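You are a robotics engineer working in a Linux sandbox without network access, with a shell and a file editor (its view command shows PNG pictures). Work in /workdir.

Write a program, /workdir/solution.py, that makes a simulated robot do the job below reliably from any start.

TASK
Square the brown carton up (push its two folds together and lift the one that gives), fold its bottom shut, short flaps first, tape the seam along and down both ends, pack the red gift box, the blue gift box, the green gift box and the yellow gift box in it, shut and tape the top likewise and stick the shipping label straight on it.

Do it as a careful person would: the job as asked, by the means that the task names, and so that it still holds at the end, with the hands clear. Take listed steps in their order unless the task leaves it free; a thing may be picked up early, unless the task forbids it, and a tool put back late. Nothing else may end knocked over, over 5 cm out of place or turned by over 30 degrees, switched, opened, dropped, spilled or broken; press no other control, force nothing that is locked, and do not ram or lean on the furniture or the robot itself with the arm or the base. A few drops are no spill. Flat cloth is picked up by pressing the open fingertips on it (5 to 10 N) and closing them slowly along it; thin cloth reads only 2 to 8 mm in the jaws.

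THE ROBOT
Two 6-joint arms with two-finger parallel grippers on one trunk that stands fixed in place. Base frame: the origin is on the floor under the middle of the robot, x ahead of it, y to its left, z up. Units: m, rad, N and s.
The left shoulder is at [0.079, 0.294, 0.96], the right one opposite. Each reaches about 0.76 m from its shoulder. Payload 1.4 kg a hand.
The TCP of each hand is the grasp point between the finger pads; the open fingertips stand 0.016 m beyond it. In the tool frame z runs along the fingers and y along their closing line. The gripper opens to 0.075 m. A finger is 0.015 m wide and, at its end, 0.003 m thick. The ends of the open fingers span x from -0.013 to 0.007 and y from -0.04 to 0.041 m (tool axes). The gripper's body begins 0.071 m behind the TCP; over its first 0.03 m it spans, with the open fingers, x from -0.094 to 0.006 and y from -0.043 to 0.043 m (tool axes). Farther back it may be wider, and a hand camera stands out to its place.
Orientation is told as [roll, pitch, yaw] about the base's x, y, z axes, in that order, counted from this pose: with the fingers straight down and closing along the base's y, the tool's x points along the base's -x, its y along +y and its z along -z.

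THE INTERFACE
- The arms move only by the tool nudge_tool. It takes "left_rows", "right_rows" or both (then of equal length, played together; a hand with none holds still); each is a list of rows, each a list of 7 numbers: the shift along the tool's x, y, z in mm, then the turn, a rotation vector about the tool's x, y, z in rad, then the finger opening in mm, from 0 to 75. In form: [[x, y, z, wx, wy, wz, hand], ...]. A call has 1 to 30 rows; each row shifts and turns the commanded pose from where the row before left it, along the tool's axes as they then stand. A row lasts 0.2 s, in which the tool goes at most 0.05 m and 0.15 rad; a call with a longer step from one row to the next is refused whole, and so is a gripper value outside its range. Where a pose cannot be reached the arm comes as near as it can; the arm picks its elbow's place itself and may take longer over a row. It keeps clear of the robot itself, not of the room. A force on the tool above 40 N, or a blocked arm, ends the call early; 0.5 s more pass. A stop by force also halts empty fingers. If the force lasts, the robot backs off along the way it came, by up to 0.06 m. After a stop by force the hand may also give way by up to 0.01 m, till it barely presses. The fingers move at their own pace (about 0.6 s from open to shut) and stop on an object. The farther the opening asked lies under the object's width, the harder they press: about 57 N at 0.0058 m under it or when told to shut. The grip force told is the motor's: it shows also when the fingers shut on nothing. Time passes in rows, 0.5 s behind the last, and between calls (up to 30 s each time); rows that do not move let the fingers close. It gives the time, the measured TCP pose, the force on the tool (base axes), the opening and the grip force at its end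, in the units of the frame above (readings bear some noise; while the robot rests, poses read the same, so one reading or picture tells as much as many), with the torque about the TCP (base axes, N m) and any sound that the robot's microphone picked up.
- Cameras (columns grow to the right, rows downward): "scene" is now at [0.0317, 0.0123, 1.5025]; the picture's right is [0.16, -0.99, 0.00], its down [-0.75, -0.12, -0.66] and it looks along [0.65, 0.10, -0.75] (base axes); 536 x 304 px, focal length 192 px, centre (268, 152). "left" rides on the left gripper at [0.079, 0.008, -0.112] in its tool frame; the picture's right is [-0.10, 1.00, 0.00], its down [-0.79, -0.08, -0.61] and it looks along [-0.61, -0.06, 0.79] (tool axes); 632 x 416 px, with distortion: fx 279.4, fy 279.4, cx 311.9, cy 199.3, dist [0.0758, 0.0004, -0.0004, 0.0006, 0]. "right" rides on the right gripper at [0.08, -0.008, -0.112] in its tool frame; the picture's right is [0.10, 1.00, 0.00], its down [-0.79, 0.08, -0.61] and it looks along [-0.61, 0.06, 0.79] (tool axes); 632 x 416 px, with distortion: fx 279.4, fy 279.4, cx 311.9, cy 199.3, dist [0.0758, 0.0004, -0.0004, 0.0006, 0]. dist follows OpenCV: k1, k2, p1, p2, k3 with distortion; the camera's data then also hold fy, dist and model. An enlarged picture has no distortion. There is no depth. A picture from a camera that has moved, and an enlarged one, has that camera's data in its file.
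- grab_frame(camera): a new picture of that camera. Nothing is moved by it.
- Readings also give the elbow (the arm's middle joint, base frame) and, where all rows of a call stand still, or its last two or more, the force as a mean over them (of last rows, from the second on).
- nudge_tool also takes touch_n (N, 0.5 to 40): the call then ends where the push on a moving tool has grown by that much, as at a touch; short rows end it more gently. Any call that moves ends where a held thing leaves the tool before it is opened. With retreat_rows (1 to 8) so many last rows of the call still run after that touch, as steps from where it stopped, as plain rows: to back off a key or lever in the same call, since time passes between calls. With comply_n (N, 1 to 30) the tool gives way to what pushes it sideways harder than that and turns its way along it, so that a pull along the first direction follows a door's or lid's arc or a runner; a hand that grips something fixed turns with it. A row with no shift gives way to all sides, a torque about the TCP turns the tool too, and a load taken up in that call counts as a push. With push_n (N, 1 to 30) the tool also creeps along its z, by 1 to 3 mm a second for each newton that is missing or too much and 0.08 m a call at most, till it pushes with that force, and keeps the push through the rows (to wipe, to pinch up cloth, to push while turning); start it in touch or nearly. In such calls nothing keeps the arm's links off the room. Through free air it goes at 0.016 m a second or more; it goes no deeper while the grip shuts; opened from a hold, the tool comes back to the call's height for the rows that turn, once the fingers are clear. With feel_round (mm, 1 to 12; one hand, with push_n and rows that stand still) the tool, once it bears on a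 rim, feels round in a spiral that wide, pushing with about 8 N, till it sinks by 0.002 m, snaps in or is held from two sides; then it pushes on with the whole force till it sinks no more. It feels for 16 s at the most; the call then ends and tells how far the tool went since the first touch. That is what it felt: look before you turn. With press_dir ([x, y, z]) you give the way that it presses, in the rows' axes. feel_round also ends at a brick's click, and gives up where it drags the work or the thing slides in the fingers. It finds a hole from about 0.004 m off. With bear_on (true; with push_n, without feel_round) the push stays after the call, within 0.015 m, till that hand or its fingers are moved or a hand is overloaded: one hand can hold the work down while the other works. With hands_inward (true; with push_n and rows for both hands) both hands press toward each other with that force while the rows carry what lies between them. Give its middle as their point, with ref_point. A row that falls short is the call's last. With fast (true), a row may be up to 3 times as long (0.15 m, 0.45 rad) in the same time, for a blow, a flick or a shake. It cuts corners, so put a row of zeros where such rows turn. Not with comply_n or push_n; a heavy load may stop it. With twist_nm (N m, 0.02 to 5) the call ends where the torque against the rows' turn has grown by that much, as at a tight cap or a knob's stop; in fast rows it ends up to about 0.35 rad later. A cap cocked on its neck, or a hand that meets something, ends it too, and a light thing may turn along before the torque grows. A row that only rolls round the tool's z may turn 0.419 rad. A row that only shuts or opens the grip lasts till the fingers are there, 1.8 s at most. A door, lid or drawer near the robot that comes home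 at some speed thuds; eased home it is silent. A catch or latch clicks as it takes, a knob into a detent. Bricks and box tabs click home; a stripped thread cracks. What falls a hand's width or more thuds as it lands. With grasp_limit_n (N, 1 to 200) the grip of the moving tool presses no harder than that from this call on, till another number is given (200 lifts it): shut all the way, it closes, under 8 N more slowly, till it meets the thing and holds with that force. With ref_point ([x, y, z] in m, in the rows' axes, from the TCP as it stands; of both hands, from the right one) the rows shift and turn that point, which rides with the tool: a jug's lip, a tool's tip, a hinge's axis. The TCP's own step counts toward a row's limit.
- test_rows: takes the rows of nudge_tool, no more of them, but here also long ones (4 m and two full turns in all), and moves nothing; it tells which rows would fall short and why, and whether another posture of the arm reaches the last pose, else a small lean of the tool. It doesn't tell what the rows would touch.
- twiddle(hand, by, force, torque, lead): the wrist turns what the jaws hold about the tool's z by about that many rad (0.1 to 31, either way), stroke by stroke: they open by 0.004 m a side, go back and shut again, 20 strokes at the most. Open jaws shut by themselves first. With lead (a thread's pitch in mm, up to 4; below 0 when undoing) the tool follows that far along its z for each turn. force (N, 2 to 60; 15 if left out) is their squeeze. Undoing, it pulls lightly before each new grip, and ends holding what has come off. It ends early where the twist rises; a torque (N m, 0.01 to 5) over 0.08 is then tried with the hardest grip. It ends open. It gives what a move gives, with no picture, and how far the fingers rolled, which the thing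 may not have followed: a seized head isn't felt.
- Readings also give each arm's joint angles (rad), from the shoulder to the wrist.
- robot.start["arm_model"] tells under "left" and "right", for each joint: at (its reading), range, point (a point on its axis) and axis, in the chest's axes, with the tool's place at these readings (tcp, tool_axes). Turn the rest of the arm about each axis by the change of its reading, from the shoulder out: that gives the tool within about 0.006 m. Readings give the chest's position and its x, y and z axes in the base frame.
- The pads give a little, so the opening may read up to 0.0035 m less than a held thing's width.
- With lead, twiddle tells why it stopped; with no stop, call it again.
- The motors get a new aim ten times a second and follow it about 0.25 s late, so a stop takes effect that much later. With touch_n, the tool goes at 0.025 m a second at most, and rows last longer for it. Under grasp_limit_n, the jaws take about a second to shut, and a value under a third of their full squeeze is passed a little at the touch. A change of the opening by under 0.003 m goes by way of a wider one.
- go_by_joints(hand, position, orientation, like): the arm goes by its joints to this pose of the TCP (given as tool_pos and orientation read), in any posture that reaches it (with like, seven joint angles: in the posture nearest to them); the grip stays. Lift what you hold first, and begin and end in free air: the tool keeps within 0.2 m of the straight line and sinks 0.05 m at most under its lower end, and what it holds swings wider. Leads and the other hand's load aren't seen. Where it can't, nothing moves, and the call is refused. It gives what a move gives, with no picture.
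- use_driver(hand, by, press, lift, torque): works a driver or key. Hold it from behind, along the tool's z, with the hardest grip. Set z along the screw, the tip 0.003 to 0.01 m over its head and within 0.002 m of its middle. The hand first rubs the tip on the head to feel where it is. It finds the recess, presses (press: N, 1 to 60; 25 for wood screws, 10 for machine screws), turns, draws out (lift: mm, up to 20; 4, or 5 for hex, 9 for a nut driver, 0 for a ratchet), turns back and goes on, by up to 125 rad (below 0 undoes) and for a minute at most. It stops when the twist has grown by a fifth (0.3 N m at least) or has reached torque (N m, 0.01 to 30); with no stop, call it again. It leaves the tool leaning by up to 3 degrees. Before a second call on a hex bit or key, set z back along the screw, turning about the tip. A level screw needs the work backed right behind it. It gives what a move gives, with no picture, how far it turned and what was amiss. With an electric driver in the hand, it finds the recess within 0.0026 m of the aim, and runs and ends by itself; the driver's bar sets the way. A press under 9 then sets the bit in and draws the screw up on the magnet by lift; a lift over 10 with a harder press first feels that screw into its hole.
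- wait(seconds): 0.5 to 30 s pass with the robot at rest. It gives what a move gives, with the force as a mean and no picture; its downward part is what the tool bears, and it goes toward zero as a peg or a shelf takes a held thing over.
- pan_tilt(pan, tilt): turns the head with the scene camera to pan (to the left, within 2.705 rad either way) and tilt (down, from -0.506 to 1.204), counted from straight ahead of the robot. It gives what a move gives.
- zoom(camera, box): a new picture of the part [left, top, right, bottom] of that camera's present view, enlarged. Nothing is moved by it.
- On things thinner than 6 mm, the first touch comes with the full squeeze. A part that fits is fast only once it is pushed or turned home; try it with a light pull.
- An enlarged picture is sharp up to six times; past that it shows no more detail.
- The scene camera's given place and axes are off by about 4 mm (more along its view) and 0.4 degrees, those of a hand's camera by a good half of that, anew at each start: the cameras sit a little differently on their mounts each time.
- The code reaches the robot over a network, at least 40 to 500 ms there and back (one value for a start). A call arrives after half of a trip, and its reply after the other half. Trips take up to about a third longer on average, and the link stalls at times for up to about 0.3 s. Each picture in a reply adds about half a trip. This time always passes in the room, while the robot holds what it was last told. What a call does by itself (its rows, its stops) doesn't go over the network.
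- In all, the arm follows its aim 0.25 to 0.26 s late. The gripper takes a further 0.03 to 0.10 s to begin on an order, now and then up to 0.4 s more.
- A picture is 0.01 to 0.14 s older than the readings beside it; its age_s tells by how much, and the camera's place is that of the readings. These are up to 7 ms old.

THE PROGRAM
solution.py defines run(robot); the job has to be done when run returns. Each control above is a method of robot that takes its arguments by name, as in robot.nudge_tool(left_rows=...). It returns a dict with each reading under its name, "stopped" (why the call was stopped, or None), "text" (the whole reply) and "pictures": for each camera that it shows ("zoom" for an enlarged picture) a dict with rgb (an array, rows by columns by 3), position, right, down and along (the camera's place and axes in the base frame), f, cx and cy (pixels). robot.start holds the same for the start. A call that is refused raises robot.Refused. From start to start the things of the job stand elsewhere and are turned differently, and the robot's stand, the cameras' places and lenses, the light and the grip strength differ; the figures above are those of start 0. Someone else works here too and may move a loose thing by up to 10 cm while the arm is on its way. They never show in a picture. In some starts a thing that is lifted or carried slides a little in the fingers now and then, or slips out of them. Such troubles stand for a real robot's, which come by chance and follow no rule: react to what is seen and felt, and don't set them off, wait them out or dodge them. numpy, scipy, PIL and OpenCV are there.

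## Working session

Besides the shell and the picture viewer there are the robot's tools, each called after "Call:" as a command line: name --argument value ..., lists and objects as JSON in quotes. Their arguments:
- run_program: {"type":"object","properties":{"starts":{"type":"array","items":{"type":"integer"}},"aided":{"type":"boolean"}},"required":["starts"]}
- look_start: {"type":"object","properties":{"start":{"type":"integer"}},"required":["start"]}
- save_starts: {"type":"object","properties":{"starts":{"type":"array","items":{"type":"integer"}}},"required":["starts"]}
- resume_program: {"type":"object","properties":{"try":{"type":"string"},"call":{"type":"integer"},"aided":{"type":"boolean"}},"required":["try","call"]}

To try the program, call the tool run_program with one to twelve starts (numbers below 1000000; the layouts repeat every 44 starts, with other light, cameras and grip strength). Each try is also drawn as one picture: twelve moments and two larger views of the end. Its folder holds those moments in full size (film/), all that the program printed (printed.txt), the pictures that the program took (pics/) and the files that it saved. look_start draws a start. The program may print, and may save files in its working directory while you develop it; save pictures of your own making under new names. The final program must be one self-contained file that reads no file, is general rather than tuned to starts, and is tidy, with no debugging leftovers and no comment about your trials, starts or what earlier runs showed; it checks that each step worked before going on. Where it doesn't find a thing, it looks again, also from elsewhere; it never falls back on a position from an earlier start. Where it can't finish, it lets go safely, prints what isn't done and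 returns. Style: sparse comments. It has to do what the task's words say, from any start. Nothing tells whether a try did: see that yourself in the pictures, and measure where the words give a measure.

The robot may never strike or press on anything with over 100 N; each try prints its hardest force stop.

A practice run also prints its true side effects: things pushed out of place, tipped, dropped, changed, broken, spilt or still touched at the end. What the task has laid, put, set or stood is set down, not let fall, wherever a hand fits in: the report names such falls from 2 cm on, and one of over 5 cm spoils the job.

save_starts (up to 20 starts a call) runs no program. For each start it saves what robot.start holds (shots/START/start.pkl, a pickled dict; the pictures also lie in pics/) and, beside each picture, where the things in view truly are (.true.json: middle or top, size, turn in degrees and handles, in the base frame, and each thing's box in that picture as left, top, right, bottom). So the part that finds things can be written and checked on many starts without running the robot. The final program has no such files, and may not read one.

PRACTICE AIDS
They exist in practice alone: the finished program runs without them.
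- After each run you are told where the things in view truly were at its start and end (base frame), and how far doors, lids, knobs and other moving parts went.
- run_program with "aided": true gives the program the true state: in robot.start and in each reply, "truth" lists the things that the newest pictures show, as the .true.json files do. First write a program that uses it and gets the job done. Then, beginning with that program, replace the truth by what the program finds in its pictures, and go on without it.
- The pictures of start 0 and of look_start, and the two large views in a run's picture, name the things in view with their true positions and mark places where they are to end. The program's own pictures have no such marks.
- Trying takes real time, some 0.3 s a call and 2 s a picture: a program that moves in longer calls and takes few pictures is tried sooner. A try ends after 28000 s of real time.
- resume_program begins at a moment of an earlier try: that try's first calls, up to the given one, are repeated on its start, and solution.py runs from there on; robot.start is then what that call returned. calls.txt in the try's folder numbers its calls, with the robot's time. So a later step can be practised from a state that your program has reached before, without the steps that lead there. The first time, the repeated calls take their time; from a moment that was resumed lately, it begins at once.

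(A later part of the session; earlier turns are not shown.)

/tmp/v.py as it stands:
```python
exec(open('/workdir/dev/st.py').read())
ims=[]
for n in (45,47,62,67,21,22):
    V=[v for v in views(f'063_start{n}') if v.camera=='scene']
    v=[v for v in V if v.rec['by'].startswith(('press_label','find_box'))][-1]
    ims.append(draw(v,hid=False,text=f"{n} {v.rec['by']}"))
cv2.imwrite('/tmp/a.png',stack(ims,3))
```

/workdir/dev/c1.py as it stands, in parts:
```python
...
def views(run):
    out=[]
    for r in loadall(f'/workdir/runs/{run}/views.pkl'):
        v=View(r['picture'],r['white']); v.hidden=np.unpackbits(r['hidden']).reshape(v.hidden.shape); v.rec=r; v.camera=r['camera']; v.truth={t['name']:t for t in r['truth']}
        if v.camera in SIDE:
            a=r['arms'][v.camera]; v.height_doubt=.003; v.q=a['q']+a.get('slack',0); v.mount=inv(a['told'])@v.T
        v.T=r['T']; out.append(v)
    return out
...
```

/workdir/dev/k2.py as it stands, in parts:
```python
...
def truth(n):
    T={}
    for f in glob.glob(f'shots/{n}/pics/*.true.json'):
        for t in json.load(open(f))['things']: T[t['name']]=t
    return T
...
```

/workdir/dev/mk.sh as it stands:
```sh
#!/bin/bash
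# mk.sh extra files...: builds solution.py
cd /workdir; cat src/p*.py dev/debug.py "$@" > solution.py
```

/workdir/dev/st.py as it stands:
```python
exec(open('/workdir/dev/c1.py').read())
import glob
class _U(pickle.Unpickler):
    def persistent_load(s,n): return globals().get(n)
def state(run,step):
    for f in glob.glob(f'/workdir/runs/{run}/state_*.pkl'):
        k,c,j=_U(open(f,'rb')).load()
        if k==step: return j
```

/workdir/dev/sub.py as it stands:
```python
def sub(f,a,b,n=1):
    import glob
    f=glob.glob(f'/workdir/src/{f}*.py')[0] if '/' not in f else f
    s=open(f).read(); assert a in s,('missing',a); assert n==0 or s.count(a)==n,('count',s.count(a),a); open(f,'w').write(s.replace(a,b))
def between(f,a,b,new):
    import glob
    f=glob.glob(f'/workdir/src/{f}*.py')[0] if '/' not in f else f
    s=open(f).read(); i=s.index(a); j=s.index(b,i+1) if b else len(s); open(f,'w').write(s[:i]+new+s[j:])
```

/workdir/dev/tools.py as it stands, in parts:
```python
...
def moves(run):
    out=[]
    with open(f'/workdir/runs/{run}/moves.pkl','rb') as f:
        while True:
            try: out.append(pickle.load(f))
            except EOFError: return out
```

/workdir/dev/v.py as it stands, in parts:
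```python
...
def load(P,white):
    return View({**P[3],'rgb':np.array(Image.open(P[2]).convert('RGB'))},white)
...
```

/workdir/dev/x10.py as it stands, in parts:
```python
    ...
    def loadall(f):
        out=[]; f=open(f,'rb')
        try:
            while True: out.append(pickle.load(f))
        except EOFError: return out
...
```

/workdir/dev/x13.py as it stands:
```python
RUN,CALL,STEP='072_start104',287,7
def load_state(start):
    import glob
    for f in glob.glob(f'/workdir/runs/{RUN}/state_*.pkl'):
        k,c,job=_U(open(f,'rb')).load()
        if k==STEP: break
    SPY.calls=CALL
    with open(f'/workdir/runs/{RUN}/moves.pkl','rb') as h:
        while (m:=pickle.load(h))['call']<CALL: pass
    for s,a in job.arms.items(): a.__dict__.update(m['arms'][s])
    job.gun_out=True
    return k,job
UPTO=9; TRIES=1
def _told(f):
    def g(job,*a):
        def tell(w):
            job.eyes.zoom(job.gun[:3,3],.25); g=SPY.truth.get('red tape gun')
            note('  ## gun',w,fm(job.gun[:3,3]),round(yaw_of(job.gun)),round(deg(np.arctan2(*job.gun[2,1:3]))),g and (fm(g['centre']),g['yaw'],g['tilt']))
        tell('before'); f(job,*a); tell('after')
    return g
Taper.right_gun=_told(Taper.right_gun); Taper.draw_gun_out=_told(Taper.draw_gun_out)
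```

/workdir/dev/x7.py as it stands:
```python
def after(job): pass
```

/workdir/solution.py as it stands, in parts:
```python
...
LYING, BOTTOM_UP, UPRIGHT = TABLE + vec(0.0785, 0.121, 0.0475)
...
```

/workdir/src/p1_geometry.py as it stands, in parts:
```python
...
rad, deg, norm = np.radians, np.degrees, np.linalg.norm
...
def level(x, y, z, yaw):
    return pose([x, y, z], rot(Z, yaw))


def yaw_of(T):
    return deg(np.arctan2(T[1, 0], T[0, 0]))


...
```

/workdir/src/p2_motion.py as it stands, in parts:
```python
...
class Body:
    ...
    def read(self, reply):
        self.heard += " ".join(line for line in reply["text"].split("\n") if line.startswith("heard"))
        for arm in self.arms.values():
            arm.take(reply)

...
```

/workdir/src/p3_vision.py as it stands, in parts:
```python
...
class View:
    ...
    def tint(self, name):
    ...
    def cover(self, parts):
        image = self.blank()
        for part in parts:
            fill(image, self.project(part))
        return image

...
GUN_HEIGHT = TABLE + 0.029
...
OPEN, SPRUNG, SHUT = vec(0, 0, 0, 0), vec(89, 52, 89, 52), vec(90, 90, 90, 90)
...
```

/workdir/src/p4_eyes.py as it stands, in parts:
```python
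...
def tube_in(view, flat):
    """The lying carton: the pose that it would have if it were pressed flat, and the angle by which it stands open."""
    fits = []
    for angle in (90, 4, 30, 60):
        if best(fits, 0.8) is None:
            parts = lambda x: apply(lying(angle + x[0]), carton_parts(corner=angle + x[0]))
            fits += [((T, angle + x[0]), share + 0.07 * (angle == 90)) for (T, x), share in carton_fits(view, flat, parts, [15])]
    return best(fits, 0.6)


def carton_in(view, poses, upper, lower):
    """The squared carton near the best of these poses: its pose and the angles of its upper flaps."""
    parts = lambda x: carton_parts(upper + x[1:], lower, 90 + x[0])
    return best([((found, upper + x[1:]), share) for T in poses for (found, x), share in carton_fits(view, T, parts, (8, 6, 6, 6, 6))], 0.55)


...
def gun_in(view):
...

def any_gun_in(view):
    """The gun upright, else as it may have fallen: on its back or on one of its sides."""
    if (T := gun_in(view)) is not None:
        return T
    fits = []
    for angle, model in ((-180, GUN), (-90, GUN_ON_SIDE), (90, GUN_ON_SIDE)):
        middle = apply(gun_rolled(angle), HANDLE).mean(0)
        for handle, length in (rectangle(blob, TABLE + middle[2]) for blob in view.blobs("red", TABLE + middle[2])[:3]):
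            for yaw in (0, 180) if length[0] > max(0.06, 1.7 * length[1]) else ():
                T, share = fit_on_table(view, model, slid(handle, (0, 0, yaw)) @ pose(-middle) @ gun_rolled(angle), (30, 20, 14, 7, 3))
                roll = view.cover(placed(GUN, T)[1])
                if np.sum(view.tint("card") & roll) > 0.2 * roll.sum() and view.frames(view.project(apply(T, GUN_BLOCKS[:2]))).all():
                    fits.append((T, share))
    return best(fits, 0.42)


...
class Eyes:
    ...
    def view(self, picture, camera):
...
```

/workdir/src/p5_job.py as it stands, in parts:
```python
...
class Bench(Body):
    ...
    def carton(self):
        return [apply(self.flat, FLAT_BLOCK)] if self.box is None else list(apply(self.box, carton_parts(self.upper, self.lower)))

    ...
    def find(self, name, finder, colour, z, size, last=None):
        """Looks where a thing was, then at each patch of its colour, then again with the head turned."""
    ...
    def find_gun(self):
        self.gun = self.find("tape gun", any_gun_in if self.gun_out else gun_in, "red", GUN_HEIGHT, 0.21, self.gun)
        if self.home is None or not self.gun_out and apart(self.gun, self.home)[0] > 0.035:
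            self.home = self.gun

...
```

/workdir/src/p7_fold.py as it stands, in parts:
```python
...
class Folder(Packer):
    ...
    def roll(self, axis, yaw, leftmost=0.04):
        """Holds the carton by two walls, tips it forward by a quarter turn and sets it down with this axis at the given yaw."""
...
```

```bash
cd /workdir && sed -n 28,186p src/p3_vision.py; sed -n 211,245p src/p4_eyes.py; sed -n 1,34p src/p5_job.py; ls -d runs/*/views.pkl | cut -d/ -f2 | cut -d_ -f1 | uniq -c | tr '\n' ' '
```

```text
class View:
    """A picture without distortion or colour cast, with its camera and the pixels that the arms hide."""

    def __init__(self, picture, white):
        R = Rotation.from_matrix(np.column_stack([picture[k] for k in ("right", "down", "along")])).as_matrix()
        self.T = pose(picture["position"], R)
        self.focal, self.centre = vec(picture["f"], picture.get("fy", picture["f"])), vec(picture["cx"], picture["cy"])
        self.rgb = (picture["rgb"] / white).astype(np.float32)
        self.hidden, self.height_doubt = self.blank(), 1e-5
        if "dist" in picture:
            K = np.array([[self.focal[0], 0, self.centre[0]], [0, self.focal[1], self.centre[1]], [0, 0, 1]])
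            grid = cv2.initUndistortRectifyMap(K, vec(*picture["dist"]), None, K, self.rgb.shape[1::-1], cv2.CV_32FC1)
            self.rgb = cv2.remap(self.rgb, *grid, cv2.INTER_LINEAR, borderMode=cv2.BORDER_REPLICATE)
            self.hidden = cv2.remap(self.hidden, *grid, cv2.INTER_NEAREST, borderValue=1)
        self.rgb = cv2.GaussianBlur(self.rgb, (0, 0), 0.6)

    def blank(self):
        return np.zeros(self.rgb.shape[:2], np.uint8)

    def project(self, points):
        p = apply(inv(self.T), points)
        return p[..., :2] / np.maximum(p[..., 2:], 0.01) * self.focal + self.centre

    def on_level(self, px, z):
        xy = (np.asarray(px, float) - self.centre) / self.focal
        ray = np.concatenate([xy, np.ones_like(xy[..., :1])], -1) @ self.T[:3, :3].T
        return self.T[:3, 3] + ray * (z - self.T[2, 3]) / np.minimum(ray[..., 2:], -0.01)

    def frames(self, px):
        return (px > 8).all(-1) & (px < vec(*self.rgb.shape[1::-1]) - 8).all(-1)

    def shows(self, px):
        return self.frames(px) & (sample(self.hidden, px) == 0)

    def hide(self, spheres):
        for p, radius, px in zip(apply(inv(self.T), spheres[:, :3]), spheres[:, 3], self.project(spheres[:, :3])):
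            if p[2] > 0.04:
                cv2.circle(self.hidden, (int(px[0]), int(px[1])), int(self.focal[0] * (radius + 0.004) / p[2]), 1, -1)

    def tint(self, name):
        *manner, colour = name.split()
        hue, saturation, value = cv2.split(cv2.cvtColor(self.rgb, cv2.COLOR_RGB2HSV))
        if colour == "paper":
            mask = (saturation < 0.2) & (value > np.percentile(value, (50, 99.7)).mean())
        else:
            middle, spread, least = TINTS[colour]
            saturation *= 1 + 0.8 * ("faint" in manner)
            mask = (abs(wrap(hue - middle)) < spread) & (saturation > least) & (saturation * value > (22 if colour == "blue" else 12))
        if "lit" in manner and mask.any():
            mask &= value > 0.62 * np.median(value[mask])
        mask = mask.astype(np.uint8)
        if "whole" in manner:
            for contour in patches(cv2.dilate(mask, None, iterations=3)):
                cv2.fillConvexPoly(mask, cv2.convexHull(contour), 1)
            mask = cv2.erode(mask, None, iterations=3)
        return mask

    def blobs(self, name, z, least=1):
        """The patches of a colour, largest first, each as its outline on the level z."""
        mask = cv2.morphologyEx(self.tint(name), cv2.MORPH_OPEN, cv2.getStructuringElement(cv2.MORPH_ELLIPSE, (least, least)))
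        return [self.on_level(contour[:, 0] + 0.5, z) for contour in patches(mask)]

    def cover(self, parts):
        image = self.blank()
        for part in parts:
            fill(image, self.project(part))
        return image

    def outline(self, parts):
        """Visible points on the outline of convex parts, as weights of their corners, with outward normals."""
        corners = np.concatenate(parts)
        px, weights, normals, first = self.project(corners), [], [], 0
        for part in parts:
            ring = first + cv2.convexHull(px[first:first + len(part)].astype(np.float32), returnPoints=False)[:, 0]
            first += len(part)
            for i, j in zip(ring, np.roll(ring, -1)):
                n = min(int(norm(px[j] - px[i]) / 6 + 0.4), 60)
                for t in (np.arange(n) + 0.5) / max(n, 1):
                    weights.append(np.bincount([i, j], [1 - t, t], len(corners)))
                    normals.append(unit(px[j] - px[i])[::-1] * [1, -1])
        weights, normals = np.reshape(weights, (-1, len(corners))), np.reshape(normals, (-1, 2))
        at = self.project(weights @ corners)
        cover = self.cover(parts)
        keep = self.shows(at) & (sample(cover, at + 2 * normals) + sample(cover, at + 6 * normals) < 0.5)
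        return weights[keep], normals[keep], at[keep]

    def match(self, parts, mask, reach):
        """Pairs outline points with the nearest place where the colour ends."""
        weights, normals, at = self.outline(parts)
        steps = np.arange(-reach - 3, reach + 3.1, 0.25)
        lines = at[:, None] + normals[:, None] * steps[:, None]
        inside = sample(mask, lines)
        colour = np.stack([sample(self.rgb[..., k], lines) for k in range(3)], -1)
        change = norm(colour[:, 9:-15] - colour[:, 15:-9], axis=-1) * (inside[:, :-24] - inside[:, 24:] > 0.5)
        change *= self.shows(lines[:, 24:]) * (1 - 0.3 * (steps[12:-12] / (reach + 6)) ** 2)
        found = change.max(1) > 6
        return weights[found], normals[found], (at + normals * steps[12 + change.argmax(1), None])[found], len(at)


def fit(targets, shape, spread, reaches=(14, 7, 3)):
    """Fits x so that, for each (view, colour) of targets, the convex parts in shape(x) end where that colour does.

    Gives x and the share of the outlines that agrees."""
    x, masks = np.zeros(len(spread)), [view.tint(name) for view, name in targets]

    def misses(x):
        return np.concatenate([np.sum((view.project(w @ np.concatenate(parts)) - to) * n, 1)
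                               for (view, _), parts, (w, n, to, _) in zip(targets, shape(x), pairs)])

    def cost(x):
        off = misses(x) / scale
        return np.r_[np.sign(off) * np.sqrt(np.log1p(off * off)) * 0.4, x / spread]

    for reach in reaches:
        scale = reach / 3
        pairs = [view.match(parts, mask, reach) for (view, _), parts, mask in zip(targets, shape(x), masks)]
        x = least_squares(cost, x, x_scale=spread, max_nfev=12).x
    return x, np.sum(abs(misses(x)) < 2) / max(sum(p[3] for p in pairs), 20)


def fit_on_table(view, model, T, reaches=(14, 7, 3)):
    """Slides and turns a model, given as convex parts by colour, from the pose T onto its picture."""
    moved = lambda x: shifted(slid(T, x), x[3] * Z)
    x, share = fit([(view, name) for name in model], lambda x: placed(model, moved(x)), vec(0.03, 0.03, 15, view.height_doubt), reaches)
    return moved(x), share


def placed(model, T):
    return [[apply(T, part) for part in parts] for parts in model.values()]


def rectangle(points, z):
    """Pose (x along the longer side) and size of the least rectangle round level points."""
    (x, y), (a, b), yaw = cv2.minAreaRect(points[:, :2].astype(np.float32))
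    return level(x, y, z, wrap(yaw + 90 * (a < b), 180)), vec(max(a, b), min(a, b))


# ---------------------------------------------------------------- shapes

BOARD, FLAP = 0.0035, 0.0755
HALF = vec(0.11, 0.075)
HINGE = (0.042, 0.0455)
GIFT = vec(0.08, 0.056, 0.032)
GIFT_BLOCK = block(-GIFT / 2, GIFT / 2)
COLOURS = ("red", "blue", "green", "yellow")
LABEL = block((-0.057, -0.038, 0), (0.057, 0.038, 0))
LABEL_HEIGHT, PINCH = TABLE + 0.075, vec(-0.042, 0, 0)
FEEDER = block((-0.057, -0.06, -0.075), (0.085, 0.06, 0))
GUN_HEIGHT = TABLE + 0.029
ROLL, ROLLER, GRASP = vec(0.037, 0.0085, 0.024), vec(0.1415, -0.0505, 0), vec(-0.04, -0.018, 0)
ROLLER_RADIUS = 0.0125
HANDLE = block((-0.151, -0.0285, -0.0135), (-0.023, -0.0075, 0.0135))
GUN = {"red": [HANDLE], "card": [drum(*ROLL[:2], 0.054, -ROLL[2], ROLL[2])]}
TAPE_RUN = np.array([[x, y, z] for x, y in ((0.085, 0.005), (0.133, -0.059), (0.15, -0.045)) for z in (-ROLL[2], ROLL[2])])
GUN_WITH_TAPE = {**GUN, "tape": GUN["card"] + [drum(*ROLLER[:2], ROLLER_RADIUS, -ROLL[2], ROLL[2]), TAPE_RUN]}
GUN_ON_SIDE = {"red": [HANDLE * [1, 1, 1.22]], "card": GUN_WITH_TAPE["tape"]}
GUN_BLOCKS = np.array([HANDLE, block((-0.03, -0.046, -0.029), (0.091, 0.063, 0.029)), block((0.09, -0.063, -0.029), (0.155, -0.02, 0.029))])
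FLAT_BLOCK = block((-0.122, -0.185, 0), (0.122, 0.185, 0.03))
OPEN, SPRUNG, SHUT = vec(0, 0, 0, 0), vec(89, 52, 89, 52), vec(90, 90, 90, 90)
class Eyes:
    def __init__(self, robot, body):
        self.robot, self.body = robot, body
        self.white = {name: white_of(picture["rgb"]) for name, picture in robot.start["pictures"].items()}
        self.error = {name: np.eye(4) for name in self.white}
        self.scene = None

    def view(self, picture, camera):
        view = View(picture, self.white[camera])
        if camera in SIDE:
            arm = self.body.arms[camera]
            view.q, view.mount = arm.q + arm.slack, inv(arm.told) @ view.T
            view.T, view.height_doubt = arm.at @ view.mount, 0.003
        view.T = view.T @ self.error[camera]
        for side, arm in self.body.arms.items():
            view.hide(arm_balls(side, arm.at, arm.width))
        return view

    def look(self, camera="scene"):
        return self.view(self.robot.grab_frame(camera=camera)["pictures"][camera], camera)

    def face(self, pan=0.0, tilt=1.0):
        self.robot.pan_tilt(pan=pan, tilt=tilt)
        self.scene = self.look()

    def zoom(self, points, border=0.05):
        size = vec(*self.scene.rgb.shape[1::-1])
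        px = self.scene.project(np.reshape(points, (-1, 1, 3)) + block((-border, -border, 0), (border, border, 0)))
        low, high = px.min((0, 1)), px.max((0, 1))
        half = size / 2 * np.clip(np.max((high - low) / size), 1 / 6, 1)
        middle = np.clip((low + high) / 2, half, size - half)
        reply = self.robot.zoom(camera="scene", box=[*(middle - half).tolist(), *(middle + half).tolist()])
        return self.view(reply["pictures"]["zoom"], "scene")

    def calibrate_head(self, view, flat):


# ---------------------------------------------------------------- the bench

PARK = both(lambda s: pose([0.33, 0.36 * SIDE[s], 1.17], rot(Y, -60) @ DOWN))
WORK_AREA = np.concatenate([grid((-0.122, 0.122), (-0.185, 0.185), 0.03), grid((-0.03, 0.06), (-0.27, -0.185), 0.03)])


class Bench(Body):
    """The robot with what it knows of the things on the table."""

    def __init__(self, robot):
        super().__init__(robot)
        self.eyes = Eyes(robot, self)
        self.flat = self.box = self.gun = self.home = self.label = self.place = self.picked_at = None
        self.gun_out = self.label_out = False
        self.gifts, self.leaflet = {}, []
        self.upper, self.lower, self.opening, self.skew = OPEN, OPEN, 0, 0

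    def carton(self):
        return [apply(self.flat, FLAT_BLOCK)] if self.box is None else list(apply(self.box, carton_parts(self.upper, self.lower)))

    def fittings(self):
        return [*apply(self.gun, GUN_BLOCKS), apply(self.label, FEEDER), *self.leaflet]

    def things(self, but=None):
        return self.fittings() + [apply(T, GIFT_BLOCK) for colour, T in self.gifts.items() if colour != but]

    def park(self, *sides):
        away = {s: PARK[s] for s in sides or [s for s, arm in self.arms.items() if not arm.push.any()] if apart(self.arms[s].goal, PARK[s])[0] > 0.03}
        if away:
            self.hop(TABLE + (0.15 if self.box is None else 0.3), **away)

    def find(self, name, finder, colour, z, size, last=None):
      8 033       8 034       4 035       1 036       1 037       1 038       1 039       1 040       1 041       1 042       1 043       1 044       1 046       8 047       1 049       1 050      12 051       4 052      10 053       4 054      12 055       1 057       1 058      12 059      10 061      10 062      10 063      10 064      10 065       1 066       1 067       1 068       2 070       1 071      12 072       1 073       1 074 
```

View /tmp/a.png

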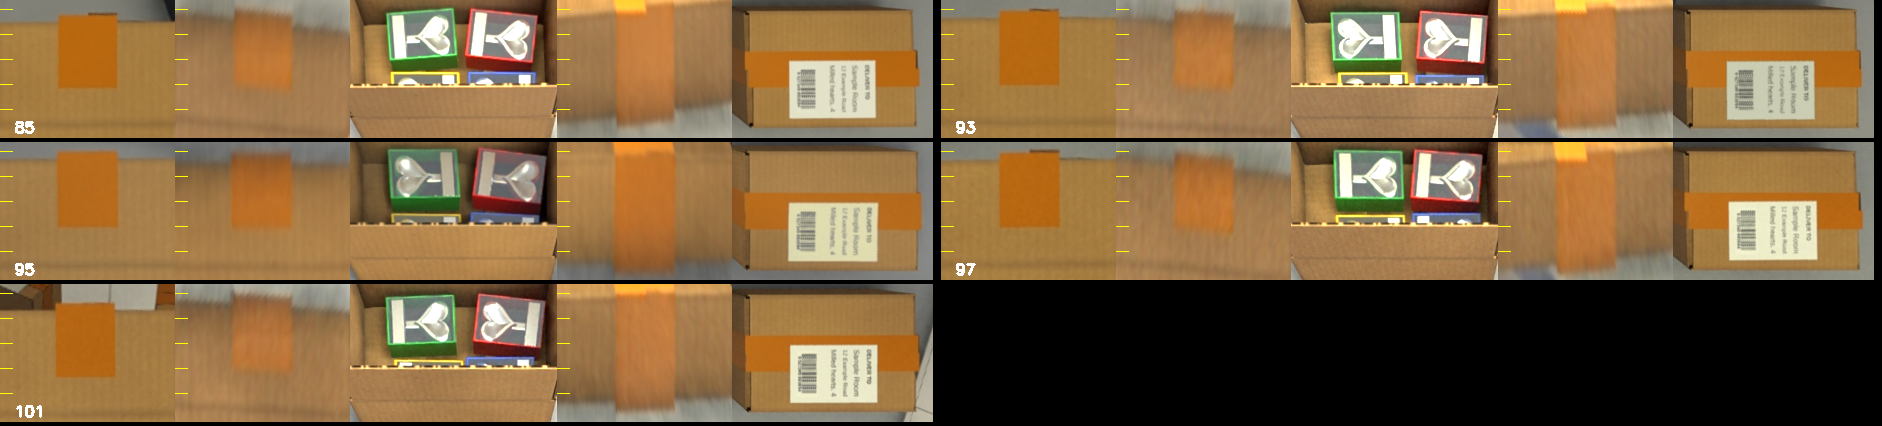

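```bash
cd /workdir && python3 - <<'E'
exec(open('dev/sub.py').read())
sub('p4','def any_gun_in(view):','def any_gun_in(view, carton):')
sub('p4','''    fits = []
    for angle, model in ((-180''','''    fits = []
    view.hidden |= view.cover(carton)
    for angle, model in ((-180''')
sub('p5','''        self.gun = self.find("tape gun", any_gun_in if self.gun_out else gun_in, "red", GUN_HEIGHT, 0.21, self.gun)''','''        finder = lambda view: any_gun_in(view, self.carton()) if self.gun_out else gun_in(view)
        self.gun = self.find("tape gun", finder, "red", GUN_HEIGHT, 0.21, self.gun)''')
E
cat > dev/c31.py <<'E'
exec(open('/workdir/dev/st.py').read())
_b=best
def best(f,l):
    global F
    F=list(f); return _b(F,l)
car=state('072_start104',7).carton()
for run in sys.argv[1:]:
  for v in views(run):
    g=v.truth.get('red tape gun')
    if v.camera=='scene' and v.rec['call']<325 and v.focal[0]>300:
        T=any_gun_in(v,car)
        print(run[:3],v.rec['call'],round(v.focal[0]),[(round(deg(np.arctan2(*T[2,1:3]))),round(float(s),2)) for T,s in F])
E
python3 dev/c31.py 074_start104 073_start104; cat dev/v.py; cat dev/c1.py | head -30
```

```text
074 288 796 [(-90, 0.12)]
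074 291 811 []
074 292 802 [(-180, 0.39), (-90, 0.13)]
074 293 840 [(-180, 0.32), (-90, 0.12)]
074 296 510 [(-90, 0.17)]
074 297 648 []
074 298 497 [(-90, 0.18)]
074 303 467 []
074 304 584 [(-180, 0.45), (-90, 0.11)]
074 305 654 [(-180, 0.47), (-90, 0.14), (90, 0.12)]
074 308 546 [(-90, 0.14)]
073 288 796 [(-90, 0.12)]
073 291 811 []
073 292 802 [(-180, 0.37), (-90, 0.11)]
073 293 840 [(-180, 0.36), (-90, 0.09)]
073 296 510 [(-90, 0.15)]
073 297 649 []
073 298 497 [(-90, 0.16)]
073 303 467 []
073 304 584 [(-180, 0.47), (-90, 0.31), (-90, 0.12)]
073 305 654 [(-180, 0.47)]
073 308 692 [(-180, 0.4), (-90, 0.14)]
073 321 692 [(-180, 0.59), (-90, 0.19), (-90, 0.16), (90, 0.13)]
073 323 829 [(-180, 0.63), (-90, 0.18), (-90, 0.1), (90, 0.15)]
073 324 678 [(-180, 0.57), (-90, 0.12)]
# picture check of tries from the program's own pictures: python3 dev/v.py RUN [first last]
exec(open('/workdir/dev/lib.py').read())
from PIL import Image
def pics(d):
    out=[]
    for f in sorted(glob.glob(d+'/pics/*.png'),key=lambda f:int(os.path.basename(f).split('_')[0])):
        j=json.load(open(f[:-4]+'.json')); kind=f[:-4].split('_')[-1]; p=None
        if kind=='zoom':
            r=np.array(j['along'])+np.array(j['right'])*(268-j['cx'])/j['f']+np.array(j['down'])*(152-j['cy'])/j['f']; p=np.array(j['position'])+r*(.8-j['position'][2])/r[2]
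        out.append((kind,p,f,j))
    return out
def load(P,white):
    return View({**P[3],'rgb':np.array(Image.open(P[2]).convert('RGB'))},white)
def face(v,B,o,a,b,la,lb,step=.0008):
    s,t=np.meshgrid(np.arange(-la,la,step),np.arange(-lb,lb,step))
    px=v.project(apply(B,o+s[...,None]*a+t[...,None]*b)); im=np.stack([sample(v.rgb[...,k],px) for k in (2,1,0)],-1)
    im=im*150/np.median(im[...,2]); g=im.mean(-1,keepdims=True)
    return np.clip(g+(im-g)*1.5,0,255).astype(np.uint8)
def marks(im):
    for k in range(5): cv2.line(im,(0,int((.0075+.02*k)/.0008)),(12,int((.0075+.02*k)/.0008)),(0,255,255),1)
    return im
rows=[]
D=sorted(glob.glob(f'/workdir/runs/{sys.argv[1]}_start*'),key=lambda d:int(d.split('start')[1]))
if len(sys.argv)>2: D=D[int(sys.argv[2]):int(sys.argv[3])]
for d in D:
  try:
    P=pics(d); white=white_of(np.array(Image.open([p for p in P if p[0]=='scene'][0][2]).convert('RGB')))
    gun=[i for i,p in enumerate(P) if p[0]=='zoom' and p[1][1]<-.22 and p[3]['f']<900]
    left=[i for i,p in enumerate(P) if p[0]=='left']; right=[i for i,p in enumerate(P) if p[0]=='right']
    lastpick=max(left); g1=max(i for i in gun if i<lastpick); Zs=lambda i:[p for p in P[i+1:] if p[0]=='zoom' and abs(p[1][1])<.17 and p[3]['f']<1000]
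    half,full=(load(p,white) for p in Zs(g1)[:2]); inside=load(Zs(lastpick)[1],white); end=load([p for p in P if p[0]=='zoom'][-2],white)
    mid=lambda v,z:v.on_level([268,152],z)
    H=carton_in(half,[level(*mid(half,.8535)+dx*X,5)@pose(R=rot(Y,90)) for dx in (.02,.04)],SHUT,OPEN)[0]
    F=carton_in(full,[level(*mid(full,.84)[:2],UPRIGHT,15)],OPEN,SHUT)[0]
    E=carton_in(end,[level(*mid(end,UPRIGHT),21)],SHUT,SHUT)[0]
    I=carton_in(inside,[level(*mid(inside,.84)[:2],UPRIGHT,90)],OPEN,SHUT)[0]
    ims=[marks(face(half,H,-END*X,-Y,-Z,.07,.055)),marks(face(full,F,-END*X,-Y,Z,.07,.055)),face(inside,I,-.008*Z,-X,Y,.12,.08,.00116),marks(face(end,E,-END*X,-Y,-Z,.07,.055)),face(end,E,.0475*Z,X,-Y,.13,.09,.0013)]
    row=np.hstack([cv2.resize(i,(i.shape[1],138)) for i in ims]); cv2.putText(row,d.split('start')[1],(14,132),0,.5,(255,255,255),2); rows.append(np.pad(row,((0,4),(0,8),(0,0))))
  except Exception as e: print(d,repr(e))
cv2.imwrite('/tmp/a.png',stack(rows,2))
exec(open('/workdir/dev/lib.py').read())
def views(run):
    out=[]
    for r in loadall(f'/workdir/runs/{run}/views.pkl'):
        v=View(r['picture'],r['white']); v.hidden=np.unpackbits(r['hidden']).reshape(v.hidden.shape); v.rec=r; v.camera=r['camera']; v.truth={t['name']:t for t in r['truth']}
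        if v.camera in SIDE:
            a=r['arms'][v.camera]; v.height_doubt=.003; v.q=a['q']+a.get('slack',0); v.mount=inv(a['told'])@v.T
        v.T=r['T']; out.append(v)
    return out
def true_flat(t): return level(*t['centre'][:2],TABLE,t['yaw']+90)@pose([0,-.075,0])
def err(T,t,per=360,dy=0):
    if T is None: return 'None'
    if t is None: return '?'
    if isinstance(t,dict): t=level(*t['centre'],t['yaw']+dy)
    d=(T-t)[:2,3]*1000; return f'({d[0]:.0f} {d[1]:.0f} {wrap(yaw_of(T)-yaw_of(t),per):.1f})'
```

```bash
cd /workdir && python3 - <<'E'
exec(open('dev/sub.py').read())
sub('p4','''    return best(fits, 0.42)''','''    return best(fits, 0.36)''')
E
grep -n "0.36)" src/p4_eyes.py
cat > dev/c29.py <<'E'
exec(open('/workdir/dev/st.py').read())
_b=best
def best(f,l):
    global F
    F=list(f); return _b(F,l)
n=0; bad=[]; good=[]
for d in sorted(sum((glob.glob('runs/'+a) for a in sys.argv[1:]),[])):
    for v in views(d[5:]):
        g=v.truth.get('red tape gun')
        if v.camera=='scene' and 300<v.focal[0]<1000 and v.rec['by'].startswith(('find:','<gen','pics')) and gun_in(v) is None:
            any_gun_in(v,[]); n+=1
            if F:
                T,s=max(F,key=lambda f:f[1])
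                ok=g and norm(T[:2,3]-g['centre'][:2])<.02 and abs(deg(np.arccos(T[2,2]))-g['tilt'])<20
                (good if ok else bad).append((round(float(s),2),d[5:],v.rec['call']))
print(n,'bad',sorted(bad)[-6:],'\ngood',[g[0] for g in sorted(good)])
E
(timeout 550 python3 dev/c29.py '065_*' '068_*' > /tmp/o1 &) ; timeout 550 python3 dev/c29.py '072_start1*' ; sleep 5; cat /tmp/o1
```

```text
124:    return best(fits, 0.36)
64 bad [(0.12, '072_start104', 288), (0.16, '072_start104', 298), (0.19, '072_start104', 296), (0.3, '072_start104', 348), (0.36, '072_start104', 336), (0.44, '072_start104', 393)] 
good [0.31, 0.32, 0.34, 0.35, 0.35, 0.39, 0.39, 0.4, 0.4, 0.43, 0.43, 0.43, 0.44, 0.48, 0.5]
```

```bash
cd /workdir && sed -i 's/  except Exception as e: print(d,repr(e))/  except Exception as e: print(d,repr(e),e.__traceback__.tb_lineno)/' dev/v.py && python3 dev/v.py 072 4 5 2>&1 | head -3; cat runs/072_start99/printed.txt; grep -n "FAILED" runs/072_start99/notes.txt | cut -c1-200
```

```text
/workdir/runs/072_start99 TypeError("'NoneType' object is not subscriptable") 35
Traceback (most recent call last):
  File "/workdir/dev/v.py", line 40, in <module>
```

```bash
cd /workdir && cat /tmp/o1; sed -n 35p dev/v.py; python3 - <<'E'
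s=open('/workdir/dev/v.py').read()
s=s.replace("I=carton_in(inside,[level(*mid(inside,.84)[:2],UPRIGHT,90)],OPEN,SHUT)[0]","I=carton_in(inside,[level(*mid(inside,.84)[:2],UPRIGHT,90)],OPEN,SHUT)[0]")
s=s.replace("E=carton_in(end,[level(*mid(end,UPRIGHT),21)],SHUT,SHUT)[0]","E=carton_in(end,[level(*mid(end,UPRIGHT),21)],SHUT,SHUT)[0]")
s=s.replace("rows=[]\n","rows=[]\n_b=best\nbest=lambda f,l:_b(f,l*.6)\n",1)
open('/workdir/dev/v.py','w').write(s)
E
rm -f /tmp/a.png; python3 dev/v.py 072 4 12 2>&1 | head -3
cat > /tmp/c.py <<'E'
exec(open('/workdir/dev/st.py').read())
for v in views('072_start104'):
    if v.rec['call'] in (336,348,393) and v.camera=='scene':
        T=any_gun_in(v,[]); g=v.truth.get('red tape gun'); print(v.rec['call'],T is not None and (T[:3,3],yaw_of(T),deg(np.arctan2(*T[2,1:3]))),g and g['centre'])
E
python3 /tmp/c.py
```

```text
82 bad [(0.36, '065_start35', 241), (0.36, '065_start35', 285), (0.36, '065_start35', 329)] 
good [0.64, 0.64, 0.64, 0.65, 0.66, 0.66, 0.66, 0.66, 0.66, 0.66, 0.67, 0.67, 0.67, 0.69, 0.7, 0.7, 0.7, 0.7, 0.7, 0.7, 0.71, 0.73, 0.9]
    E=carton_in(end,[level(*mid(end,UPRIGHT),21)],SHUT,SHUT)[0]
/workdir/runs/072_start99 TypeError("'NoneType' object is not subscriptable") 37
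336 (array([ 0.5968, -0.1933,  0.7676]), np.float64(-47.691145240800026), np.float64(-180.0)) None
348 False [0.598, -0.2, 0.775]
393 (array([ 0.5297, -0.0623,  0.7867]), np.float64(131.65177392936795), np.float64(90.0)) [0.598, -0.2, 0.775]
```

```bash
cd /workdir && python3 - <<'E'
exec(open('dev/sub.py').read())
sub('p4','''if np.sum(view.tint("card") & roll) > 0.2 * roll.sum() and''','''if np.sum(view.tint("card") & roll & ~view.hidden) > 0.2 * roll.sum() and''')
s=open('/workdir/dev/v.py').read()
s=s.replace("end=load([p for p in P if p[0]=='zoom'][-2],white)","end=load([p for p in P if p[0]=='zoom' and abs(p[1][1])<.17][-2],white)").replace("_b=best\nbest=lambda f,l:_b(f,l*.6)\n","")
open('/workdir/dev/v.py','w').write(s)
E
cat > /tmp/c.py <<'E'
exec(open('/workdir/dev/st.py').read())
for run,calls in (('072_start104',(336,348,393)),('065_start35',(241,285))):
  car=state(run,7).carton()
  for v in views(run):
    if v.rec['call'] in calls and v.camera=='scene':
        T=any_gun_in(v,car); g=v.truth.get('red tape gun'); print(v.rec['call'],T is not None and (T[:3,3],yaw_of(T),deg(np.arctan2(*T[2,1:3]))),g and (g['centre'],g['yaw'],g['tilt']))
E
python3 /tmp/c.py; ls runs/072_start99/pics | tail -12 | tr '\n' ' '; tail -12 runs/072_start99/notes.txt | cut -c1-150; rm -f /tmp/a.png; python3 dev/v.py 072 4 12 2>&1 | head -3
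```

```text
336 (array([ 0.5972, -0.1935,  0.7676]), np.float64(-47.67104216561514), np.float64(-180.0)) None
348 False ([0.598, -0.2, 0.775], -51.0, 165)
393 False ([0.598, -0.2, 0.775], -51.0, 165)
241 False ([0.426, -0.339, 0.767], -63.0, 176)
285 False ([0.426, -0.339, 0.767], -63.0, 176)
760_zoom.json 760_zoom.png 761_zoom.json 761_zoom.png 762_scene.json 762_scene.png 764_zoom.json 764_zoom.png 766_right.json 766_right.png 780_zoom.json 780_zoom.png  #712 take_gun:1676 r(346 -391 755) e(-10 3 4) F(-1 -1 6) w60 B(379 68 787) y22 t0 w88 t[90 - 90 90]
 #713 take_gun:1677 r(351 -392 755) e(-5 2 4) F(1 -0 6) w22 B(379 68 787) y22 t0 w88 t[90 - 90 90]
 #714 take_gun:1681 r(538 -424 867) e(0 1 -4) F(-0 0 -5) w22 B(379 68 787) y22 t0 w88 t[90 - 90 90]
 #715 lay_gun:1704 r(479 -408 859) e(-6 3 -10) F(3 -0 -4) w22 B(379 68 787) y22 t0 w88 t[90 - 90 90]
 #716 lay_gun:1706 r(477 -408 780) e(-8 3 -4) F(-2 0 -4) w22 B(379 68 787) y22 t0 w88 t[90 - 90 90]
 #717 lay_gun:1708 r(478 -408 770) e(-7 3 1) F(-2 -1 8) w22 B(379 68 787) y22 t0 w88 t[90 - 90 90]
 #718 lay_gun:1710 r(295 -381 754) e(-7 3 5) F(-3 1 6) w22 B(379 68 787) y22 t0 w88 t[90 - 90 90]
 #719 lay_gun:1711 r(297 -383 754) e(-5 1 5) F(-2 0 1) w60 B(379 68 787) y22 t0 w88 t[90 - 90 90]
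 #720 lay_gun:1712 r(302 -384 825) e(0 -0 1) F(1 0 -2) w60 B(379 68 787) y22 t0 w88 t[90 - 90 90]
 #721 park:970 r(345 -359 1164) e(-0 1 -0) F(1 0 2) w60  t[- - 90 -]
   found tape gun (345 -357 769) -0
== end @723 1488s
/workdir/runs/072_start104 TypeError("'NoneType' object is not subscriptable") 34
```

View /tmp/a.png

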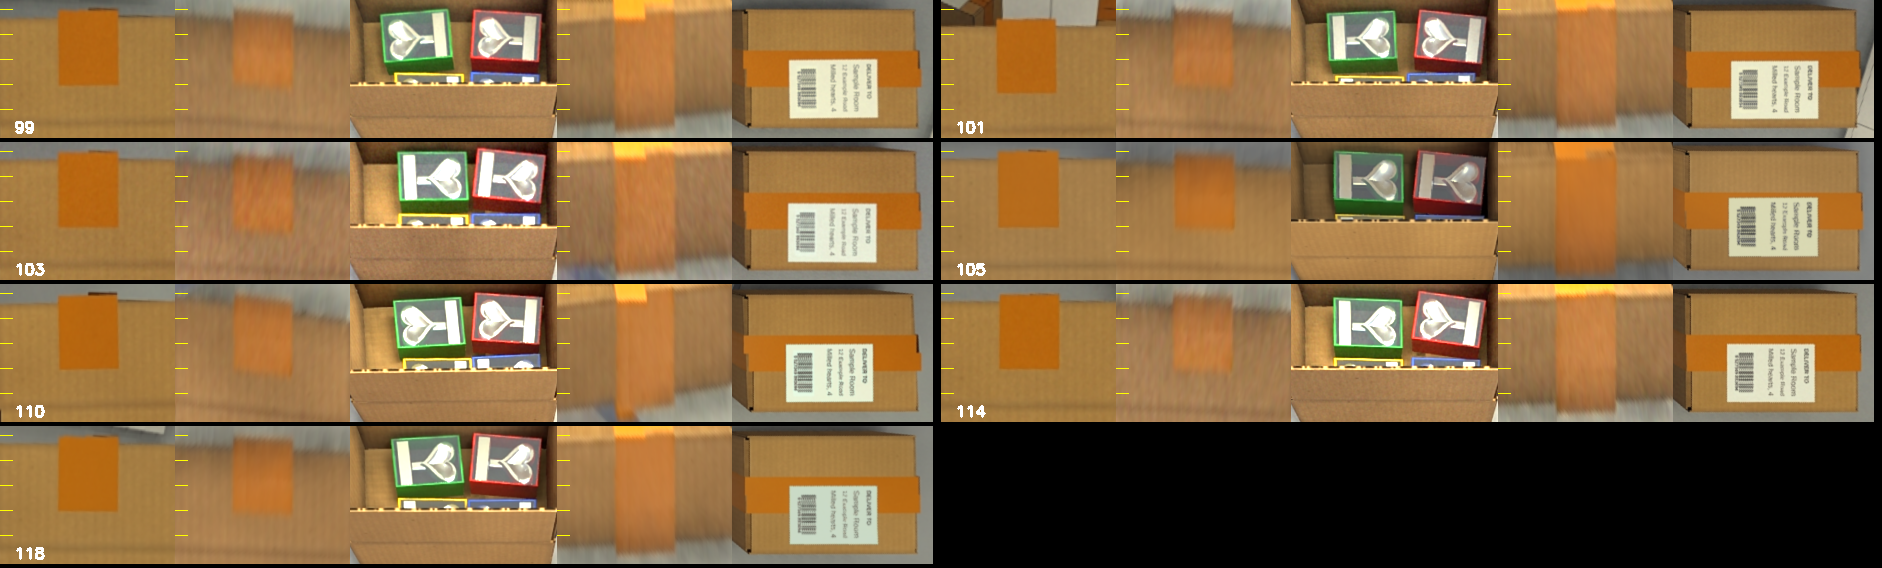

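```bash
cd /workdir && bash dev/mk.sh dev/x7.py dev/x13.py && echo ok
```

```text
ok
```

Call:
resume_program --try "072_start104" --call 287 --aided true

```text
start 104: the program ran to its end; ended at 662 s after 17 calls; force stops 1, the hardest at 40 N; side effects: none; picture: runs/075_start104/film.png
truly, at the start (base frame, m): brown carton middle [0.374, 0.057, 0.742], turned -14.0 degrees; red gift box middle [0.616, 0.304, 0.756], turned -86.0 degrees; brown carton inside top [0.364, 0.019, 0.818], turned -14.0 degrees; blue gift box middle [0.339, 0.305, 0.756], turned 81.0 degrees; green gift box middle [0.501, 0.222, 0.756], turned -14.0 degrees; yellow gift box middle [0.52, 0.392, 0.756], turned 78.0 degrees; shipping label middle [0.717, -0.185, 0.815], turned -100.0 degrees; brown carton left bottom flap middle [0.32, -0.011, 0.748], turned to 0.0 degrees (shut 90.0, open 0.0); brown carton front bottom flap middle [0.353, -0.024, 0.742], turned to 0.0 degrees (shut 90.0, open 0.0); brown carton left wall middle [0.34, 0.066, 0.748], turned to 2.0 degrees (shut 90.0, open 0.0); brown carton left top flap middle [0.36, 0.144, 0.748], turned to 0.0 degrees (shut 90.0, open 0.0); brown carton front top flap middle [0.395, 0.139, 0.742], turned to 0.0 degrees (shut 90.0, open 0.0); brown carton back bottom flap middle [0.499, -0.061, 0.751], turned to 0.0 degrees (shut 90.0, open 0.0); brown carton back wall middle [0.519, 0.02, 0.751], turned to 178.0 degrees (shut 90.0, open 0.0); brown carton back top flap middle [0.54, 0.101, 0.751], turned to 0.0 degrees (shut 90.0, open 0.0); red tape gun middle [0.493, -0.259, 0.769], turned 25.0 degrees
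truly, at the end (base frame, m): brown carton middle [0.368, 0.059, 0.861], turned -165.0 degrees; red gift box middle [0.616, 0.304, 0.756], turned -86.0 degrees; brown carton inside top [0.387, -0.015, 0.901], turned -165.0 degrees; blue gift box middle [0.304, 0.506, 0.756], turned 89.0 degrees; green gift box middle [0.306, 0.405, 0.756], turned -91.0 degrees; yellow gift box middle [0.484, 0.451, 0.756], turned 69.0 degrees; shipping label middle [0.717, -0.185, 0.815], turned -100.0 degrees; brown carton back bottom flap middle [0.393, -0.061, 0.93], turned to 53.2 degrees (shut 90.0, open 0.0); brown carton front bottom flap middle [0.376, 0.03, 0.93], turned to 52.7 degrees (shut 90.0, open 0.0); brown carton back wall middle [0.401, -0.091, 0.861], turned to 92.4 degrees (shut 90.0, open 0.0); brown carton right bottom flap middle [0.314, -0.036, 0.904], turned to 88.7 degrees (shut 90.0, open 0.0); brown carton right wall middle [0.276, -0.044, 0.861], turned to 87.6 degrees (shut 90.0, open 0.0)
truly, parts that move: brown carton left bottom flap turns from 90 (shut) to 0 (open) degrees: 0 at the start, 0 to 0 on the way, 0 at the end; brown carton front bottom flap turns from 90 (shut) to 0 (open) degrees: 0 at the start, 0 to 89.2 on the way, 52.7 at the end; brown carton left wall turns from 90 (shut) to 0 (open) degrees: 2 at the start, 2 to 87.6 on the way, 87.6 at the end; brown carton left top flap turns from 90 (shut) to 0 (open) degrees: 0 at the start, 0 to 0 on the way, 0 at the end; brown carton front top flap turns from 90 (shut) to 0 (open) degrees: 0 at the start, 0 to 1.5 on the way, 1.5 at the end; brown carton back bottom flap turns from 90 (shut) to 0 (open) degrees: 0 at the start, 0 to 90 on the way, 53.2 at the end; brown carton back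 wall turns from 90 (shut) to 0 (open) degrees: 178 at the start, 92.4 to 178 on the way, 92.4 at the end; brown carton back top flap turns from 90 (shut) to 0 (open) degrees: 0 at the start, 0 to 0 on the way, 0 at the end
Could not tape the bottom: a move was stopped (stopped in row 3 (right hand): the force on the tool passed its limit at 40 N (the readings are from after the stop); the commanded pose is now the measured one).
GAVE UP at 7
```

```bash
cd /workdir && cp solution_069.py solution.py && cat runs/075_start104/printed.txt | tail -20 | cut -c1-200; grep -n "## gun b\|Trouble\|draw_gun\|>" runs/075_start104/notes.txt | cut -c1-80 | head -50
```

```text
Could not tape the bottom: a move was stopped (stopped in row 3 (right hand): the force on the tool passed its limit at 40 N (the readings are from after the stop); the commanded pose is now the measu
GAVE UP at 7
3:  ## gun before (597 -193 768) -48 -180 ('(598 -200 775)', -51.0, 165)
4: #294 draw_gun_out:1650 r(611 -229 830) e(-4 -3 -10) F(-2 0 -1) w15 B(393 -21 
5: #295 draw_gun_out:1651 r(608 -229 808) e(-8 -3 8) F(-10 -2 8) w15 B(393 -21 8
6: #296 draw_gun_out:1652 r(607 -233 807) e(-2 1 -2) F(4 4 12) w15 B(393 -21 861
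7:   > stopped in row 3 (right hand): the force on the tool passed its limit at 
8:FAILED tape the bottom Trouble('a move was stopped (stopped in row 3 (right ha
```

```bash
cd /workdir && ls runs/075_start104/film; tail -12 runs/075_start104/calls.txt | cut -c1-200; python3 - <<'E'
exec(open('/workdir/dev/st.py').read())
for m in loadall('runs/075_start104/moves.pkl')[:5]:
    print(m['call'],[k for k in m if k not in('arms',)])
    for k in ('rows','text'):
        if k in m and m['call']>=296: print(str(m[k])[:900])
E
```

```text
00_626s.png
01_626s.png
02_626s.png
03_634s.png
04_634s.png
05_634s.png
06_634s.png
07_634s.png
08_634s.png
09_662s.png
10_662s.png
11_662s.png
293 637.3 s zoom
294 643.9 s nudge_tool
295 646.2 s nudge_tool
296 647.6 s nudge_tool
297 649.2 s nudge_tool
298 650.3 s go_by_joints
299 651.4 s go_by_joints
300 651.7 s zoom
301 653.7 s nudge_tool
302 655.1 s nudge_tool
303 657.2 s nudge_tool
304 662.1 s nudge_tool
294 ['call', 'time', 'by', 'truth', 'rows']
295 ['call', 'time', 'by', 'truth', 'rows']
296 ['call', 'time', 'by', 'truth', 'rows']
{'right': [[9.459165964160633, -15.274548018350542, -1.400778937721836, 0.02356158306117486, 0.030155465994982696, -0.004264289192380528, 15.0], [10.642571777532028, -14.14806925563189, 0.5654273993116465, 0.02229318229502897, 0.032864302884415164, -0.0017711606442261836, 15.0], [11.29522741873279, -12.483326823639118, 2.8642830279176357, 0.02790456745322977, 0.034292021830635525, 0.0004285754255908629, 15.0]]}
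301 ['call', 'time', 'by', 'truth', 'rows']
{'left': [[-23.671247116599847, -5.280707049542532, -0.35819802299452697, 0.0065063206047610515, -0.09988373555711001, -0.010684669121373417, 75.0], [-22.9643940234614, -3.8484934873502796, -3.0517937099948655, 0.011902622195041863, -0.07676892769982784, -0.022068346564827337, 75.0], [-23.26630145021391, -3.9644540793014604, -2.8610071626509748, 0.011877858562930879, -0.07658209725605034, -0.02273060574423981, 75.0], [0.0, 2.7755575615628914e-14, -5.551115123125783e-14, 0.0, 0.0, 0.0, 75.0], [0.0, 0.0, -5.551115123125783e-14, 0.0, 0.0, 0.0, 75.0]]}
302 ['call', 'time', 'by', 'truth', 'rows']
{'right': [[0.829356884997523, -1.3938771688642992, 0.6368110081015343, 0.0023479617835186406, 0.0029373315733242913, 0.00023157348366586143, 29.9], [0.0, 0.0, 0.0, 0.0, 0.0, 0.0, 29.9], [0.0, 0.0, 0.0, 0.0, 0.0, 0.0, 29.9]]}
```

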